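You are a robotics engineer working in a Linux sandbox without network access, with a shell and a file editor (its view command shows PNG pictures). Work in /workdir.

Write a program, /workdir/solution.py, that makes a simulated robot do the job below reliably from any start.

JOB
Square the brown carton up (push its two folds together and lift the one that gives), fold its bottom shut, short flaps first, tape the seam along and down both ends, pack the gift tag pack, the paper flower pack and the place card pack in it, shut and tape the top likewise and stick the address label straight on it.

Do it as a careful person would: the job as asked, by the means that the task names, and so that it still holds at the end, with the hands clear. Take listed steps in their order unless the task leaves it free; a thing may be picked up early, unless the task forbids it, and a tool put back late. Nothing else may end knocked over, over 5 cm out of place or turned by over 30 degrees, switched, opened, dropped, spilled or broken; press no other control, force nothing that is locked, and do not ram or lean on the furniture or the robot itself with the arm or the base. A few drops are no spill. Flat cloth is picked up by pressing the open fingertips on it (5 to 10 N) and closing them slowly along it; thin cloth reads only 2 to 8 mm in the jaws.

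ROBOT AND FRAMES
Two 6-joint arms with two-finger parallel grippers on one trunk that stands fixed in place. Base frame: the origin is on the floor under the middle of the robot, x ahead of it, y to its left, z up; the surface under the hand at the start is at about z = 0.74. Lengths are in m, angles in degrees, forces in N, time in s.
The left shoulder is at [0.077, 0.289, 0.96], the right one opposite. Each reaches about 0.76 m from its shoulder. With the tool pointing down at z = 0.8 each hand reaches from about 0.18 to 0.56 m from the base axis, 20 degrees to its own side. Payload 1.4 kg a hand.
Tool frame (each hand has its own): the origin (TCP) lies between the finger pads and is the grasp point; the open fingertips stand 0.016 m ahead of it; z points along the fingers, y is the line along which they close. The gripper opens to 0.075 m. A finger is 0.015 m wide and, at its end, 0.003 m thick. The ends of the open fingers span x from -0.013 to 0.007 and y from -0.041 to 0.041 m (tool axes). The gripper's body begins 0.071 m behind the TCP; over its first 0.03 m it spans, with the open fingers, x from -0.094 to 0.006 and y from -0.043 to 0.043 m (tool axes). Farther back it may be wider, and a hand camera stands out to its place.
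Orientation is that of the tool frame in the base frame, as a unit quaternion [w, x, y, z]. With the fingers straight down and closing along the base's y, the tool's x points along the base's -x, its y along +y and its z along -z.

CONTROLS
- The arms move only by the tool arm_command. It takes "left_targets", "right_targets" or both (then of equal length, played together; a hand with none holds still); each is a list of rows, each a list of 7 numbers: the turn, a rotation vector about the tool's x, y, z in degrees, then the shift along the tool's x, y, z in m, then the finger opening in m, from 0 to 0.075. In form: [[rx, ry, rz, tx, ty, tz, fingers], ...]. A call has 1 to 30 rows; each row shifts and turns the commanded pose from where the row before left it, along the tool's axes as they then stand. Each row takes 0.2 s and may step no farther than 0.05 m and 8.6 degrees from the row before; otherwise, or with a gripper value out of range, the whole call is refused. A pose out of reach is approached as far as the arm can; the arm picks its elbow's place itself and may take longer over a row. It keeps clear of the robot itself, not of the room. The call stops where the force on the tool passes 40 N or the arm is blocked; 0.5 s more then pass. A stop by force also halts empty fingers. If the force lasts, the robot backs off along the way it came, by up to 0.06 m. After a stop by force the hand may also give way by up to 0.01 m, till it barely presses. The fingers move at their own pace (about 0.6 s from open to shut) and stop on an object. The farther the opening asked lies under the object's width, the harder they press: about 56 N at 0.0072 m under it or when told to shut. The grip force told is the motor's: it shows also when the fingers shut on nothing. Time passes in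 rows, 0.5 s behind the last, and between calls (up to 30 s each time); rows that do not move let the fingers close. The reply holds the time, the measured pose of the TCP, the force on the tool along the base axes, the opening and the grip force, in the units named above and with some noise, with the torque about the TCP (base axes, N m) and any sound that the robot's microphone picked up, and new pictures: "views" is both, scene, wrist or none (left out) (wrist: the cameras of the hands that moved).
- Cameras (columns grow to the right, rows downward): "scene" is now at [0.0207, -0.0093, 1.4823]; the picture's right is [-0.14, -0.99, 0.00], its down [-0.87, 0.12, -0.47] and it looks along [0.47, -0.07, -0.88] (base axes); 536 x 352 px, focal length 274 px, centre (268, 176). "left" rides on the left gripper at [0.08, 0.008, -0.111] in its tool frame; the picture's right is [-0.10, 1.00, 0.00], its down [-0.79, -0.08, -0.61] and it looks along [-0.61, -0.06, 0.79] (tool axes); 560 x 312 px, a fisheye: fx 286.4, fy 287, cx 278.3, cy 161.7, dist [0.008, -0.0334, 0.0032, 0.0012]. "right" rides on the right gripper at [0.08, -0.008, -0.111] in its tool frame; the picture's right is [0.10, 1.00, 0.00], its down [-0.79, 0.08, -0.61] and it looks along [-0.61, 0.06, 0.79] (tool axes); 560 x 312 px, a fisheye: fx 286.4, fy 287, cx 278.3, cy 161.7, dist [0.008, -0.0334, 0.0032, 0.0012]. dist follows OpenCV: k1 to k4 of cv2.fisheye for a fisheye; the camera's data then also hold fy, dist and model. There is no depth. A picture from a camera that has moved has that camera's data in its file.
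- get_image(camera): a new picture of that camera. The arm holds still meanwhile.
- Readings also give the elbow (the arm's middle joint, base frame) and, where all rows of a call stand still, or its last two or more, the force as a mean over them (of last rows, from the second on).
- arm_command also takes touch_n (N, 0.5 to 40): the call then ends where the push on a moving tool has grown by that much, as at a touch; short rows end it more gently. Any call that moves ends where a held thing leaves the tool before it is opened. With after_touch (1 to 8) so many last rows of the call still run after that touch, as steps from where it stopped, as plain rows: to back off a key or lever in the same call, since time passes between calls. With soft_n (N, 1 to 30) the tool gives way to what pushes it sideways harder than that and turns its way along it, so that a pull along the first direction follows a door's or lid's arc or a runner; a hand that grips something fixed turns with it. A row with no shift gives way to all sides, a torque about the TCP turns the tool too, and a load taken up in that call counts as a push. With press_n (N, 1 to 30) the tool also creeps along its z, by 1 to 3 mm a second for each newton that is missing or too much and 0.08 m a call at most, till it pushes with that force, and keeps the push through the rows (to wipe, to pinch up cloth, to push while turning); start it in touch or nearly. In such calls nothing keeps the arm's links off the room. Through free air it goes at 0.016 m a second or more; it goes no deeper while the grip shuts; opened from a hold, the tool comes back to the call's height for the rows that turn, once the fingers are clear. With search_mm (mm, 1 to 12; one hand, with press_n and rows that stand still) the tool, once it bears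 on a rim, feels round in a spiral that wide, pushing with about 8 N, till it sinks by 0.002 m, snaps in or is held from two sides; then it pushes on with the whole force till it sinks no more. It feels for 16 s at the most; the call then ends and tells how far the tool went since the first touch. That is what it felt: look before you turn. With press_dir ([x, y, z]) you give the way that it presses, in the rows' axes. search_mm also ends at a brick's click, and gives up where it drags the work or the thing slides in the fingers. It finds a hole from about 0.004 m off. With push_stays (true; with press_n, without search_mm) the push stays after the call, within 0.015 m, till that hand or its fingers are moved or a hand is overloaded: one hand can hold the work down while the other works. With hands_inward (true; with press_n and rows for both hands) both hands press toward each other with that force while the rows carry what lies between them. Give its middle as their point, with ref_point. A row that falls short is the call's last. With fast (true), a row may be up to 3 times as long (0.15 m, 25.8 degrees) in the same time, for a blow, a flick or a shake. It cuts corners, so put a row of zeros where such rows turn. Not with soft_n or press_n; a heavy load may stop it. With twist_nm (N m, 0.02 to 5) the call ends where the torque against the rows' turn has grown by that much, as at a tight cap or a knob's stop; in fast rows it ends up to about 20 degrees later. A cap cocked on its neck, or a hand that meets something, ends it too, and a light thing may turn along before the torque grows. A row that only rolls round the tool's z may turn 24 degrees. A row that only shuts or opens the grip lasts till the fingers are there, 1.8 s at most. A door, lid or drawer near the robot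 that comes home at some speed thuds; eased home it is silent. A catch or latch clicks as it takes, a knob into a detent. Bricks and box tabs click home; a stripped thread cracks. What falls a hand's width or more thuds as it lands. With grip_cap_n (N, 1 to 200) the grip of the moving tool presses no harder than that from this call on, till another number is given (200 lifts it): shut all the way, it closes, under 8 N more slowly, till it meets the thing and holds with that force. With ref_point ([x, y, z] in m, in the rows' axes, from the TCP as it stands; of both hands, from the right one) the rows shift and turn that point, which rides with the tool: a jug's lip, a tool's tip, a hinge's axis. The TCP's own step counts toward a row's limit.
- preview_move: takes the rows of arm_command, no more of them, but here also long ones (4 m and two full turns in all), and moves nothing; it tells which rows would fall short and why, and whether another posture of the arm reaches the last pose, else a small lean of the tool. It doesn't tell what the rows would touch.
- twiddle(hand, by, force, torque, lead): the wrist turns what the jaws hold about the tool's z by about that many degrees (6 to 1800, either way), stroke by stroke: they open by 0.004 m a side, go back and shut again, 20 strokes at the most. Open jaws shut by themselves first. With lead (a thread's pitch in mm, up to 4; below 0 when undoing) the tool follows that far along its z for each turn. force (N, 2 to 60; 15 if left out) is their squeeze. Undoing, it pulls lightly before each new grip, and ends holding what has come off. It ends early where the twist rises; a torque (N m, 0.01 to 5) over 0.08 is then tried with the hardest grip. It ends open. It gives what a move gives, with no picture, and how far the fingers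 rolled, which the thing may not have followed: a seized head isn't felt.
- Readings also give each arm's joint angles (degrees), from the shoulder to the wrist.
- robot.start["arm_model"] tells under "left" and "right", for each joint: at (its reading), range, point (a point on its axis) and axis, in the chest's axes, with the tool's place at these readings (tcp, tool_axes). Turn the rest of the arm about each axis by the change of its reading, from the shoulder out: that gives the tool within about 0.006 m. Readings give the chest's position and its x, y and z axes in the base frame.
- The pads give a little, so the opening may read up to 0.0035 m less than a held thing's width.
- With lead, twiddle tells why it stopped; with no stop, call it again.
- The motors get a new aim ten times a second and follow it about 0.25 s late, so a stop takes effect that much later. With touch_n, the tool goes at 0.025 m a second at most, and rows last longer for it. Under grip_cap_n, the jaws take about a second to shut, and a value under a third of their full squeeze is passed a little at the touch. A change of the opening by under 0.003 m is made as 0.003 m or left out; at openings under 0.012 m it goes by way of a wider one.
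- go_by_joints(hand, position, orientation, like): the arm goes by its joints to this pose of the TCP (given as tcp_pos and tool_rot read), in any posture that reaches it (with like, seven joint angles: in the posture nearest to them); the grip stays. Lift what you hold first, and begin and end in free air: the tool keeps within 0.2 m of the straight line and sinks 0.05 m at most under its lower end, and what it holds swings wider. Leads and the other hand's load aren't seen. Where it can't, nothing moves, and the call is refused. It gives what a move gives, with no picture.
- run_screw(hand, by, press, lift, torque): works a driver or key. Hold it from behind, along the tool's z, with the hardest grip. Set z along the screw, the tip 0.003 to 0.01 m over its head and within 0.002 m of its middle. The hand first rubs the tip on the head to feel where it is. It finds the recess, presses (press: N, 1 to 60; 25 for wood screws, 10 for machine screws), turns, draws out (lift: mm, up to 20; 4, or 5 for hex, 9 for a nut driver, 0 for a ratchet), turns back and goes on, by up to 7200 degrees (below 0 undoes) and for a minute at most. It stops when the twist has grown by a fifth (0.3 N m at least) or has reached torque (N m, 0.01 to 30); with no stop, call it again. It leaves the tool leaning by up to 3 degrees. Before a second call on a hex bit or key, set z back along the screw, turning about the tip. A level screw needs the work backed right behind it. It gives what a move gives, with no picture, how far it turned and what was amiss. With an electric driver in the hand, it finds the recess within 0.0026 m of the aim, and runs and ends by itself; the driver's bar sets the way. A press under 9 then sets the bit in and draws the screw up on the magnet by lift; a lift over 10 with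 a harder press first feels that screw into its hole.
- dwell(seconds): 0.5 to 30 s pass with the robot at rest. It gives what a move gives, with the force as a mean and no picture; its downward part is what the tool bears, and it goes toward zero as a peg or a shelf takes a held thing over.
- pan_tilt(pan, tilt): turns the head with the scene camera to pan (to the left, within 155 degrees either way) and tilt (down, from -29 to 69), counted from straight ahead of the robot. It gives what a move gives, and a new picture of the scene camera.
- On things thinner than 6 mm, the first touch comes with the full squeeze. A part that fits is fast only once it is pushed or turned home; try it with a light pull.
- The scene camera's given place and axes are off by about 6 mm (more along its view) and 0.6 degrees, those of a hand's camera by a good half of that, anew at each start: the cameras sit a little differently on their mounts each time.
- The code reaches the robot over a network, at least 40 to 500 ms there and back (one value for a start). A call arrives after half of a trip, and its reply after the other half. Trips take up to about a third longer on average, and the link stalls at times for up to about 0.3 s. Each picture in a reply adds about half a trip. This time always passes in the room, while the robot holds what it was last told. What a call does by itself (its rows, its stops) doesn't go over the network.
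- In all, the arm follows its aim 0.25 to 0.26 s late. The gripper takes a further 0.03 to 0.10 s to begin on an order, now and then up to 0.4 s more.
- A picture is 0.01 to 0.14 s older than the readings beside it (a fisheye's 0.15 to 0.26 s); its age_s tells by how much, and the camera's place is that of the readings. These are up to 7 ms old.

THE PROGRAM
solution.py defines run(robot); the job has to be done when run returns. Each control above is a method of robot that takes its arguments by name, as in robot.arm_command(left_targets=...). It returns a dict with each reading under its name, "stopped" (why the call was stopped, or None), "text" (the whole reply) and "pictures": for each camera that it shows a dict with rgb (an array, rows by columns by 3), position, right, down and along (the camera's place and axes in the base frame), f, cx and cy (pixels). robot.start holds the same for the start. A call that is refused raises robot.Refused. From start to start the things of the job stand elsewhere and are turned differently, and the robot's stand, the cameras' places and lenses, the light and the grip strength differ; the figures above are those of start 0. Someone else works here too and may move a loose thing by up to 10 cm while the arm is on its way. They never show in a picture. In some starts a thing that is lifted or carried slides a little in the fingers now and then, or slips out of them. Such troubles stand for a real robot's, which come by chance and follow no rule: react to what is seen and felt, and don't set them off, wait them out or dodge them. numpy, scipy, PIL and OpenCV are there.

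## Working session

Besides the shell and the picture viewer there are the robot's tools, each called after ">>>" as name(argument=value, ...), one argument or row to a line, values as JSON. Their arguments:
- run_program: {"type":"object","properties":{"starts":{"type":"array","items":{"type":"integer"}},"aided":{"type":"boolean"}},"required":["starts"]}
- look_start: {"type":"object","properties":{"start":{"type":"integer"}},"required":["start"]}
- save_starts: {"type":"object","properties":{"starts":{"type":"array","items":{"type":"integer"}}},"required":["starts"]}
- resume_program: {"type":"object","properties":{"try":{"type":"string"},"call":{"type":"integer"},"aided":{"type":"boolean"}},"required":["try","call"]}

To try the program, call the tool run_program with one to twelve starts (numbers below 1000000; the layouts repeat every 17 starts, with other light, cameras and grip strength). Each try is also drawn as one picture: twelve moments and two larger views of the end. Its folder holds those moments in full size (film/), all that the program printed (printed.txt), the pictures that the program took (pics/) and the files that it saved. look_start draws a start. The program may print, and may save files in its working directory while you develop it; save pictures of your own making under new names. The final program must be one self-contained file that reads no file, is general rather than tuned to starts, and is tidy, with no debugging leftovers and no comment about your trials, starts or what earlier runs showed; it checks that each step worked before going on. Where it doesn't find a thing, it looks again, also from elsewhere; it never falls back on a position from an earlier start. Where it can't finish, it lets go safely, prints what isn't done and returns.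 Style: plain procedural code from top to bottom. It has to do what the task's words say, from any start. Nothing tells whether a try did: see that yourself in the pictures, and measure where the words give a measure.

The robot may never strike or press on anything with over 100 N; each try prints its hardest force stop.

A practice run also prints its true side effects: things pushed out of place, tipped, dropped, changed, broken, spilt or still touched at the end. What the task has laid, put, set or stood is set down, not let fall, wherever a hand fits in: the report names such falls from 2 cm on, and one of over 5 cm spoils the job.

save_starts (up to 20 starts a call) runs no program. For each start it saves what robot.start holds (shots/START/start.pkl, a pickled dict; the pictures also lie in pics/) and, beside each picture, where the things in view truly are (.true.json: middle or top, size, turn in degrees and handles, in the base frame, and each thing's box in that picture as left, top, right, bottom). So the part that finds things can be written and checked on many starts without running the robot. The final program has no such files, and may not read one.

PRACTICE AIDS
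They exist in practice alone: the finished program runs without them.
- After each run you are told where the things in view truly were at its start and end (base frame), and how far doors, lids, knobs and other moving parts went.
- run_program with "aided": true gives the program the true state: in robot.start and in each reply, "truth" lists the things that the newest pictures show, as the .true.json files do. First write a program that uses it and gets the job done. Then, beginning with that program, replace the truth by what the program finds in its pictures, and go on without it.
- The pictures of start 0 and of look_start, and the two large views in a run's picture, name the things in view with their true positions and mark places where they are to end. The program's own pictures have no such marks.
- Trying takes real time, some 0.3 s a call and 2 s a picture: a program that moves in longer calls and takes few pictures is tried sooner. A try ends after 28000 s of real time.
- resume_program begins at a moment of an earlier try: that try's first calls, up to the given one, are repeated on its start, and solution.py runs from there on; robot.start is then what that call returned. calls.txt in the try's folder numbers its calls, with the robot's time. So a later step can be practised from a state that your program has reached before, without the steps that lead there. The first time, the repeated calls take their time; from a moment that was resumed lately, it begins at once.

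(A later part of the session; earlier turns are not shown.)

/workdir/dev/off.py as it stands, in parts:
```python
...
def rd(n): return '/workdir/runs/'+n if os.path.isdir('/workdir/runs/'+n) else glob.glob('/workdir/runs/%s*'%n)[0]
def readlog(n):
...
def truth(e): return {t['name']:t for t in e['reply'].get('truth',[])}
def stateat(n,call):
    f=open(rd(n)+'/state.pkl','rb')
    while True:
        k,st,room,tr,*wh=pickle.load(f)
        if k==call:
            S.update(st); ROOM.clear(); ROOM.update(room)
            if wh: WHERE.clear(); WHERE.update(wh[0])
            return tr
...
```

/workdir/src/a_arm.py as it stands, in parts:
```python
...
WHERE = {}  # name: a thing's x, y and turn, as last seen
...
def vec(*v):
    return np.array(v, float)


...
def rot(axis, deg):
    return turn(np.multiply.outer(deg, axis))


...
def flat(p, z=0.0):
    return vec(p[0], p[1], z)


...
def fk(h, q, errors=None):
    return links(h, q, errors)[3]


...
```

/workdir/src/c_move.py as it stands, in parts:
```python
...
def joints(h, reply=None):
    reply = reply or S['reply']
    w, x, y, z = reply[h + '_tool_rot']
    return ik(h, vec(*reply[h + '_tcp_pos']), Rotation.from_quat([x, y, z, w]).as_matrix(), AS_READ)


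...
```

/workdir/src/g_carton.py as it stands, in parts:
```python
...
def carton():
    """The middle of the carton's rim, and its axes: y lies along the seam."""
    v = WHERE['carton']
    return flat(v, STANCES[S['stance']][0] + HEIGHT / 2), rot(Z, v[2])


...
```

```bash
cd /workdir; grep -h -A4 "spre" runs/100_start114/printed.txt runs/102_start131/printed.txt runs/094_start63/printed.txt| cut -c1-260; cat > /tmp/r5.py <<'E'
exec(open('/workdir/dev/off.py').read())
for run in ('100_start114','100_start102','102_start128','102_start132'):
    L=readlog(run)
    es=[e for e in L if any(t.startswith('put_in') for t in e['tags'])]
    last=[e for e in es if e['name']=='arm_command'][-5:]
    tr=stateat(run,last[0]['n']); rim,W=carton(); c=tr['brown carton']
    m = flat(c['centre']) + rot(Z, c['yaw']) @ vec(0.076, -0.077*0, 0)
    print(run,WHERE['carton'][:4],c['centre'],c['yaw'], tr.get('brown carton inside',{}).get('top'))
    for e in last:
        p,R=fk('right',joints('right',e['reply']))
        t=truth(e).get('place card pack')
        print('  ',e['n'],((p-rim)@W*1000).round(),e['reply']['right_finger_gap'],(R.T@W@Y).round(2))
    for e in L:
        if e['n']>last[0]['n']-12 and e['n']<last[-1]['n']+16 and 'place card pack' in truth(e):
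            t=truth(e)['place card pack']; print('     truth',e['n'],e['tags'][1:4],((vec(*t['centre'])-rim)@W*1000).round(),t['yaw'],truth(e).get('brown carton',{}).get('centre'))
    print([l for l in open(rd(run)+'/printed.txt') if 'look' in l])
E
python3 /tmp/r5.py
```

```text
#293 spread_short_flaps (5, 0.48) [4 2] 0 sh-2 [ 43 -25  -1]
#293 spre #305 gift t err [-2 18] 0.5 [0.84 1.  ] [ 0.375 -0.053 66.54 ]
set -1 seen [50. -6.] -91 (0.87, np.float64(0.52)) [41, -12, 18] 89.0 3 #328 pack 
set -0 seen [-15.  -2.] -92 (0.88, np.float64(0.77)) [-26, -6, 24] 89.0 0 #351 pack 
set -1 seen [-10.   2.] -1 (0.62, np.float64(0.7)) [-16, -10, 56] -1.0 0 #374 pack 
#378 look depth 0.051 height 0.003 #398 fold 
--
#264 spre set 0 seen [46. -4.] -87 (0.82, np.float64(0.49)) [45, -10, 19] 93.0 0 #277 pack 
set 0 seen [-26.  -3.] -89 (0.91, np.float64(0.77)) [-27, -10, 24] 90.0 0 #300 pack 
Trouble in packing the place card pack: stopped in row 5 (right hand): the force on the tool passed its limit at 40 N (the readings are from after the stop); the commanded pose is now the measured one
   at #319 t764 [('pack', 1898), ('take_pack', 1830), ('after_stop', 311)]
Trouble in packing the place card pack: stopped in row 2 (right hand): the force on the tool passed its limit at 40 N (the readings are from after the stop); the commanded pose is now the measured one
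--
#487 spread_short_flaps (8, 0.48) [5 0] 0 sh1 [ 43 -25   0]
#487 spre Trouble in packing the gift tag pack: row 11 steps farther than a row can; nothing moved
   at #488 t999 [('pack', 1871), ('take_pack', 1797), ('reach_over', 2090), ('reach_over', 946), ('look_from', 804)]
set 1 seen [45. -6.] -88 (0.91, np.float64(0.42)) [42, -8, 19] 90.0 0 #509 pack 
Trouble in packing the paper flower pack: row 10 steps farther than a row can; nothing moved
   at #509 t1045 [('pack', 1870), ('slide', 1780), ('travel', 419)]
100_start114 [ 0.427  -0.2521 -0.9374 -0.5181] [0.353, -0.257, 0.787] 89.0 [0.43, -0.258, 0.748]
   369 [-24.  -0. 109.] 0.0539 [-0.    1.    0.01]
   370 [-22.  -0. -13.] 0.0539 [-0.  1.  0.]
   371 [-23.  -0. -25.] 0.0539 [-0.  1.  0.]
   372 [-23.  -0. -25.] 0.0661 [-0.  1.  0.]
   373 [-22.  -2. 108.] 0.0661 [-0.  1.  0.]
     truth 358 ['play:333', 'go:388', 'drag:441'] [ 66. 284. -78.] 55.0 [0.353, -0.257, 0.787]
     truth 359 ['play:333', 'go:388', 'drag:442'] [ 22. 252. -78.] 55.0 [0.353, -0.257, 0.787]
     truth 360 ['play:333', 'go:388', 'drag:443'] [ 18. 250. -78.] 55.0 [0.353, -0.257, 0.787]
     truth 361 ['play:333', 'travel:424', 'slide:1810'] [ 18. 250. -78.] 55.0 [0.353, -0.257, 0.787]
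     truth 362 ['play:333', 'travel:424', 'take_pack:1821'] [ 18. 250. -78.] 55.0 [0.353, -0.257, 0.787]
     truth 363 ['play:333', 'travel:424', 'look_from:814'] [ 18. 250. -78.] 55.0 [0.353, -0.257, 0.787]
     truth 364 ['play:333', 'fingers:392', 'look_from:815'] [ 18. 250. -78.] 55.0 [0.353, -0.257, 0.787]
     truth 365 ['look:552', 'look_from:816', 'reach_over:957'] [ 18. 250. -78.] 55.0 [0.353, -0.257, 0.787]
     truth 366 ['play:333', 'go:388', 'take_pack:1824'] [ 18. 250. -78.] 55.0 [0.353, -0.257, 0.787]
     truth 367 ['play:333', 'fingers:392', 'take_pack:1825'] [ 18. 251. -77.] 55.0 [0.353, -0.257, 0.787]
     truth 368 ['play:333', 'go:388', 'take_pack:1828'] [ 16. 249. -26.] 56.0 [0.353, -0.257, 0.787]
     truth 369 ['play:333', 'travel:424', 'put_in:1860'] [-16.  -9.  98.] -1.0 [0.353, -0.257, 0.787]
     truth 370 ['play:333', 'go:388', 'put_in:1861'] [-16. -10. -23.] -1.0 [0.353, -0.257, 0.787]
     truth 371 ['play:333', 'go:388', 'put_in:1862'] [-16. -10. -34.] -1.0 [0.353, -0.257, 0.787]
     truth 372 ['play:333', 'fingers:392', 'let_go:397'] [-16. -10. -37.] -1.0 [0.353, -0.257, 0.787]
     truth 373 ['play:333', 'go:388', 'put_in:1869'] [-16. -10. -37.] -1.0 [0.353, -0.257, 0.787]
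     truth 374 ['look:552', 'packed:2162', 'pack:1898'] [-16. -10. -37.] -1.0 [0.353, -0.257, 0.787]
     truth 375 ['play:333', 'travel:424', 'watch:1044'] [-16. -10. -37.] -1.0 [0.353, -0.257, 0.787]
     truth 376 ['look:552', 'watch:1045', 'insist:2046'] [-16. -10. -37.] -1.0 [0.353, -0.257, 0.787]
     truth 377 ['look:552', 'watch:1045', 'insist:2046'] [-16. -10. -37.] -1.0 [0.353, -0.257, 0.787]
     truth 378 ['look:552', 'watch:1045', 'insist:2046'] [-16. -10. -37.] -1.0 [0.353, -0.257, 0.787]
     truth 379 ['play:333', 'travel:424', 'approach:1083'] [-16. -10. -37.] -1.0 [0.353, -0.257, 0.787]
     truth 380 ['look:552', 'has_moved:1068', 'has_moved:2127'] [-16. -10. -37.] -1.0 [0.353, -0.257, 0.787]
     truth 381 ['play:333', 'go:388', 'both:434'] [-16. -10. -37.] -1.0 [0.353, -0.257, 0.787]
     truth 382 ['play:333', 'go:388', 'both:434'] [-16. -10. -37.] -1.0 [0.353, -0.258, 0.787]
     truth 383 ['fold_short_flaps:1321', 'fold_shut:1361', 'insist:2046'] [-16. -10. -37.] -1.0 [0.353, -0.258, 0.787]
     truth 384 ['play:333', 'go:388', 'both:434'] [-16. -11. -37.] -1.0 [0.353, -0.258, 0.787]
     truth 385 ['play:333', 'travel:424', 'watch:1044'] [-16. -11. -37.] -1.0 [0.353, -0.258, 0.787]
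     truth 386 ['look:552', 'watch:1045', 'watch:2110'] [-16. -11. -37.] -1.0 [0.353, -0.258, 0.787]
     truth 387 ['look:552', 'watch:1045', 'watch:2110'] [-16. -11. -37.] -1.0 [0.353, -0.258, 0.787]
     truth 388 ['look:552', 'watch:1045', 'watch:2110'] [-16. -11. -37.] -1.0 [0.353, -0.258, 0.787]
['#378 look depth 0.051 height 0.003 #398 fold \n']
100_start102 [ 0.4226 -0.2063 -1.0582  2.5585] [0.347, -0.214, 0.787] 89.0 [0.424, -0.215, 0.748]
   302 [-22.  -3. 110.] 0.0536 [0. 1. 0.]
   303 [-20.  -1. -11.] 0.0536 [ 0.  1. -0.]
   304 [-20.  -1. -22.] 0.0536 [ 0.  1. -0.]
   305 [-21.  -1. -23.] 0.0656 [ 0.  1. -0.]
   306 [-20.  -2. 112.] 0.0656 [0. 1. 0.]
     truth 291 ['play:333', 'go:388', 'drag:441'] [ 14. 344. -78.] -147.0 [0.347, -0.214, 0.787]
     truth 292 ['play:333', 'go:388', 'drag:442'] [-49. 266. -78.] -147.0 [0.347, -0.214, 0.787]
     truth 293 ['play:333', 'go:388', 'drag:443'] [-50. 266. -78.] -147.0 [0.347, -0.214, 0.787]
     truth 294 ['play:333', 'travel:424', 'slide:1810'] [-50. 266. -78.] -147.0 [0.347, -0.214, 0.787]
     truth 295 ['play:333', 'travel:424', 'take_pack:1821'] [-50. 266. -78.] -147.0 [0.347, -0.214, 0.787]
     truth 296 ['play:333', 'travel:424', 'look_from:814'] [-50. 266. -78.] -147.0 [0.347, -0.214, 0.787]
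     truth 297 ['play:333', 'fingers:392', 'look_from:815'] [-50. 266. -78.] -147.0 [0.347, -0.214, 0.787]
     truth 298 ['look:552', 'look_from:816', 'reach_over:957'] [-50. 266. -78.] -147.0 [0.347, -0.214, 0.787]
     truth 299 ['play:333', 'go:388', 'take_pack:1824'] [-50. 266. -78.] -147.0 [0.347, -0.214, 0.787]
     truth 300 ['play:333', 'fingers:392', 'take_pack:1825'] [-49. 265. -78.] -147.0 [0.347, -0.214, 0.787]
     truth 301 ['play:333', 'go:388', 'take_pack:1828'] [-48. 265. -29.] -147.0 [0.347, -0.214, 0.787]
     truth 302 ['play:333', 'travel:424', 'put_in:1860'] [-20.  -5.  97.] 179.0 [0.347, -0.214, 0.787]
     truth 303 ['play:333', 'go:388', 'put_in:1861'] [-21.  -3. -24.] 179.0 [0.347, -0.214, 0.787]
     truth 304 ['play:333', 'go:388', 'put_in:1862'] [-21.  -3. -35.] 179.0 [0.347, -0.214, 0.787]
     truth 305 ['play:333', 'fingers:392', 'let_go:397'] [-21.  -3. -38.] 179.0 [0.347, -0.214, 0.787]
     truth 306 ['play:333', 'go:388', 'put_in:1869'] [-21.  -3. -38.] 179.0 [0.347, -0.214, 0.787]
     truth 307 ['look:552', 'packed:2162', 'pack:1898'] [-21.  -3. -38.] 179.0 [0.347, -0.214, 0.787]
     truth 308 ['play:333', 'travel:424', 'watch:1044'] [-21.  -3. -38.] 179.0 [0.347, -0.214, 0.787]
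     truth 309 ['look:552', 'watch:1045', 'insist:2046'] [-21.  -3. -38.] 179.0 [0.347, -0.214, 0.787]
     truth 310 ['look:552', 'watch:1045', 'insist:2046'] [-21.  -3. -38.] 179.0 [0.347, -0.214, 0.787]
     truth 311 ['look:552', 'watch:1045', 'insist:2046'] [-21.  -3. -38.] 179.0 [0.347, -0.214, 0.787]
     truth 312 ['play:333', 'travel:424', 'approach:1083'] [-21.  -3. -38.] 179.0 [0.347, -0.214, 0.787]
     truth 313 ['look:552', 'has_moved:1068', 'has_moved:2127'] [-21.  -3. -38.] 179.0 [0.347, -0.214, 0.787]
     truth 314 ['play:333', 'go:388', 'both:434'] [-21.  -3. -38.] 179.0 [0.347, -0.214, 0.787]
     truth 315 ['play:333', 'go:388', 'both:434'] [-21.  -3. -38.] 179.0 [0.347, -0.214, 0.787]
     truth 316 ['fold_short_flaps:1321', 'fold_shut:1361', 'insist:2046'] [-21.  -3. -38.] 179.0 [0.347, -0.214, 0.787]
     truth 317 ['play:333', 'go:388', 'both:434'] [-21.  -3. -38.] 179.0 [0.347, -0.214, 0.787]
     truth 318 ['play:333', 'travel:424', 'watch:1044'] [-21.  -3. -38.] 179.0 [0.347, -0.214, 0.787]
     truth 319 ['look:552', 'watch:1045', 'watch:2110'] [-21.  -3. -38.] 179.0 [0.347, -0.214, 0.787]
     truth 320 ['look:552', 'watch:1045', 'watch:2110'] [-21.  -3. -38.] 179.0 [0.347, -0.214, 0.787]
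     truth 321 ['look:552', 'watch:1045', 'watch:2110'] [-21.  -3. -38.] 179.0 [0.347, -0.214, 0.787]
['#311 look depth 0.051 height 0.004 #331 fold \n']
102_start128 [ 0.4199 -0.2282 -0.0316  2.3233] [0.341, -0.229, 0.787] 90.0 [0.418, -0.23, 0.748]
   412 [-22.  -2. 112.] 0.0536 [-0.    1.   -0.01]
   413 [-22.  -0. -10.] 0.0536 [ 0.01  1.   -0.  ]
   414 [-24.  -1. -23.] 0.0536 [ 0.01  1.   -0.  ]
   415 [-24.  -0. -23.] 0.0655 [-0.  1. -0.]
   416 [-22.  -0. 110.] 0.0655 [0.   1.   0.01]
     truth 401 ['play:333', 'go:388', 'drag:441'] [ 92. 258. -78.] -94.0 [0.341, -0.229, 0.787]
     truth 402 ['play:333', 'go:388', 'drag:442'] [-36. 266. -78.] -95.0 [0.341, -0.229, 0.787]
     truth 403 ['play:333', 'go:388', 'drag:443'] [-39. 267. -78.] -95.0 [0.341, -0.229, 0.787]
     truth 404 ['play:333', 'travel:424', 'slide:1812'] [-39. 267. -78.] -95.0 [0.341, -0.229, 0.787]
     truth 405 ['play:333', 'travel:424', 'take_pack:1823'] [-39. 267. -78.] -95.0 [0.341, -0.229, 0.787]
     truth 406 ['play:333', 'travel:424', 'look_from:814'] [-39. 267. -78.] -95.0 [0.341, -0.229, 0.787]
     truth 407 ['play:333', 'fingers:392', 'look_from:815'] [-39. 267. -78.] -95.0 [0.341, -0.229, 0.787]
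     truth 408 ['look:552', 'look_from:816', 'reach_over:957'] [-39. 267. -78.] -95.0 [0.341, -0.229, 0.787]
     truth 409 ['play:333', 'go:388', 'take_pack:1826'] [-39. 267. -78.] -95.0 [0.341, -0.229, 0.787]
     truth 410 ['play:333', 'fingers:392', 'take_pack:1827'] [-39. 266. -78.] -95.0 [0.341, -0.229, 0.787]
     truth 411 ['play:333', 'go:388', 'take_pack:1830'] [-38. 268. -31.] -95.0 [0.341, -0.229, 0.787]
     truth 412 ['play:333', 'travel:424', 'put_in:1862'] [-25.  -2. 101.] 180.0 [0.341, -0.229, 0.787]
     truth 413 ['play:333', 'go:388', 'put_in:1863'] [-27.   0. -20.] 179.0 [0.341, -0.229, 0.787]
     truth 414 ['play:333', 'go:388', 'put_in:1864'] [-29.   0. -32.] 179.0 [0.341, -0.229, 0.787]
     truth 415 ['play:333', 'fingers:392', 'let_go:397'] [-29.   0. -37.] 179.0 [0.341, -0.229, 0.787]
     truth 416 ['play:333', 'go:388', 'put_in:1871'] [-29.   0. -37.] 179.0 [0.341, -0.229, 0.787]
     truth 417 ['look:552', 'packed:2164', 'pack:1900'] [-29.   0. -37.] 179.0 [0.341, -0.229, 0.787]
     truth 418 ['play:333', 'travel:424', 'watch:1044'] [-29.   0. -37.] 179.0 [0.341, -0.229, 0.787]
     truth 419 ['look:552', 'watch:1045', 'insist:2048'] [-29.   0. -37.] 179.0 [0.341, -0.229, 0.787]
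     truth 420 ['look:552', 'watch:1045', 'insist:2048'] [-29.   0. -37.] 179.0 [0.341, -0.229, 0.787]
     truth 421 ['look:552', 'watch:1045', 'insist:2048'] [-29.   0. -37.] 179.0 [0.341, -0.229, 0.787]
     truth 422 ['play:333', 'travel:424', 'approach:1083'] [-29.   0. -37.] 179.0 [0.341, -0.229, 0.787]
     truth 423 ['look:552', 'has_moved:1068', 'has_moved:2129'] [-29.   0. -37.] 179.0 [0.341, -0.229, 0.787]
     truth 424 ['play:333', 'go:388', 'both:434'] [-29.   0. -37.] 179.0 [0.341, -0.229, 0.787]
     truth 425 ['play:333', 'go:388', 'both:434'] [-29.   0. -37.] 179.0 [0.341, -0.229, 0.787]
     truth 426 ['fold_short_flaps:1321', 'fold_shut:1361', 'insist:2048'] [-29.   0. -37.] 179.0 [0.341, -0.229, 0.787]
     truth 427 ['play:333', 'go:388', 'both:434'] [-29.   0. -37.] 179.0 [0.341, -0.229, 0.787]
     truth 428 ['play:333', 'travel:424', 'watch:1044'] [-29.   0. -37.] 179.0 [0.341, -0.229, 0.787]
     truth 429 ['look:552', 'watch:1045', 'watch:2112'] [-29.   0. -37.] 179.0 [0.341, -0.229, 0.787]
     truth 430 ['look:552', 'watch:1045', 'watch:2112'] [-29.   0. -37.] 179.0 [0.341, -0.229, 0.787]
     truth 431 ['look:552', 'watch:1045', 'watch:2112'] [-29.   0. -37.] 179.0 [0.341, -0.229, 0.787]
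['#421 look depth 0.050 height 0.002 #441 fold \n']
102_start132 [ 0.4186 -0.2106  0.0351 -0.275 ] [0.338, -0.205, 0.787] 90.0 [0.415, -0.206, 0.748]
   309 [-24.  -0. 109.] 0.0538 [0. 1. 0.]
   310 [-22.  -1. -11.] 0.0538 [ 0.01  1.   -0.  ]
   311 [-22.  -0. -23.] 0.0534 [ 0.  1. -0.]
   312 [-22.  -1. -23.] 0.0655 [ 0.  1. -0.]
   313 [-23.   0. 109.] 0.0655 [-0.  1.  0.]
     truth 298 ['play:333', 'go:388', 'drag:441'] [ 86. 425. -78.] 158.0 [0.338, -0.205, 0.787]
     truth 299 ['play:333', 'go:388', 'drag:442'] [-39. 276. -78.] 158.0 [0.338, -0.205, 0.787]
     truth 300 ['play:333', 'go:388', 'drag:443'] [-39. 276. -78.] 158.0 [0.338, -0.205, 0.787]
     truth 301 ['play:333', 'travel:424', 'slide:1812'] [-39. 276. -78.] 158.0 [0.338, -0.205, 0.787]
     truth 302 ['play:333', 'travel:424', 'take_pack:1823'] [-39. 276. -78.] 158.0 [0.338, -0.205, 0.787]
     truth 303 ['play:333', 'travel:424', 'look_from:814'] [-39. 276. -78.] 158.0 [0.338, -0.205, 0.787]
     truth 304 ['play:333', 'fingers:392', 'look_from:815'] [-39. 276. -78.] 158.0 [0.338, -0.205, 0.787]
     truth 305 ['look:552', 'look_from:816', 'reach_over:957'] [-39. 276. -78.] 158.0 [0.338, -0.205, 0.787]
     truth 306 ['play:333', 'go:388', 'take_pack:1826'] [-39. 276. -78.] 158.0 [0.338, -0.205, 0.787]
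     truth 307 ['play:333', 'fingers:392', 'take_pack:1827'] [-39. 276. -78.] 158.0 [0.338, -0.205, 0.787]
     truth 308 ['play:333', 'go:388', 'take_pack:1830'] [-39. 276. -31.] 158.0 [0.338, -0.205, 0.787]
     truth 309 ['play:333', 'travel:424', 'put_in:1862'] [-23.   5.  99.] 180.0 [0.338, -0.205, 0.787]
     truth 310 ['play:333', 'go:388', 'put_in:1863'] [-23.   5. -26.] 179.0 [0.338, -0.205, 0.787]
     truth 311 ['play:333', 'go:388', 'put_in:1864'] [-23.   5. -37.] 179.0 [0.338, -0.205, 0.787]
     truth 312 ['play:333', 'fingers:392', 'let_go:397'] [-23.   5. -37.] 179.0 [0.338, -0.205, 0.787]
     truth 313 ['play:333', 'go:388', 'put_in:1871'] [-23.   5. -37.] 179.0 [0.338, -0.205, 0.787]
     truth 314 ['look:552', 'packed:2164', 'pack:1900'] [-23.   5. -37.] 179.0 [0.338, -0.205, 0.787]
     truth 315 ['play:333', 'travel:424', 'watch:1044'] [-23.   5. -37.] 179.0 [0.338, -0.205, 0.787]
     truth 316 ['look:552', 'watch:1045', 'insist:2048'] [-23.   5. -37.] 179.0 [0.338, -0.205, 0.787]
     truth 317 ['look:552', 'watch:1045', 'insist:2048'] [-23.   5. -37.] 179.0 [0.338, -0.205, 0.787]
     truth 318 ['look:552', 'watch:1045', 'insist:2048'] [-23.   5. -37.] 179.0 [0.338, -0.205, 0.787]
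     truth 319 ['play:333', 'travel:424', 'approach:1083'] [-23.   5. -37.] 179.0 [0.338, -0.205, 0.787]
     truth 320 ['look:552', 'has_moved:1068', 'has_moved:2129'] [-23.   5. -37.] 179.0 [0.338, -0.205, 0.787]
     truth 321 ['play:333', 'go:388', 'both:434'] [-23.   5. -37.] 179.0 [0.338, -0.205, 0.787]
     truth 322 ['play:333', 'go:388', 'both:434'] [-23.   5. -37.] 179.0 [0.338, -0.205, 0.787]
     truth 323 ['fold_short_flaps:1321', 'fold_shut:1361', 'insist:2048'] [-23.   5. -37.] 179.0 [0.338, -0.205, 0.787]
     truth 324 ['play:333', 'go:388', 'both:434'] [-23.   5. -37.] 179.0 [0.338, -0.205, 0.787]
     truth 325 ['play:333', 'travel:424', 'watch:1044'] [-23.   5. -37.] 179.0 [0.338, -0.205, 0.787]
     truth 326 ['look:552', 'watch:1045', 'watch:2112'] [-23.   5. -37.] 179.0 [0.338, -0.205, 0.787]
     truth 327 ['look:552', 'watch:1045', 'watch:2112'] [-23.   5. -37.] 179.0 [0.338, -0.205, 0.787]
     truth 328 ['look:552', 'watch:1045', 'watch:2112'] [-23.   5. -37.] 179.0 [0.338, -0.205, 0.787]
['#318 look depth 0.052 height 0.004 #339 fold \n']
```

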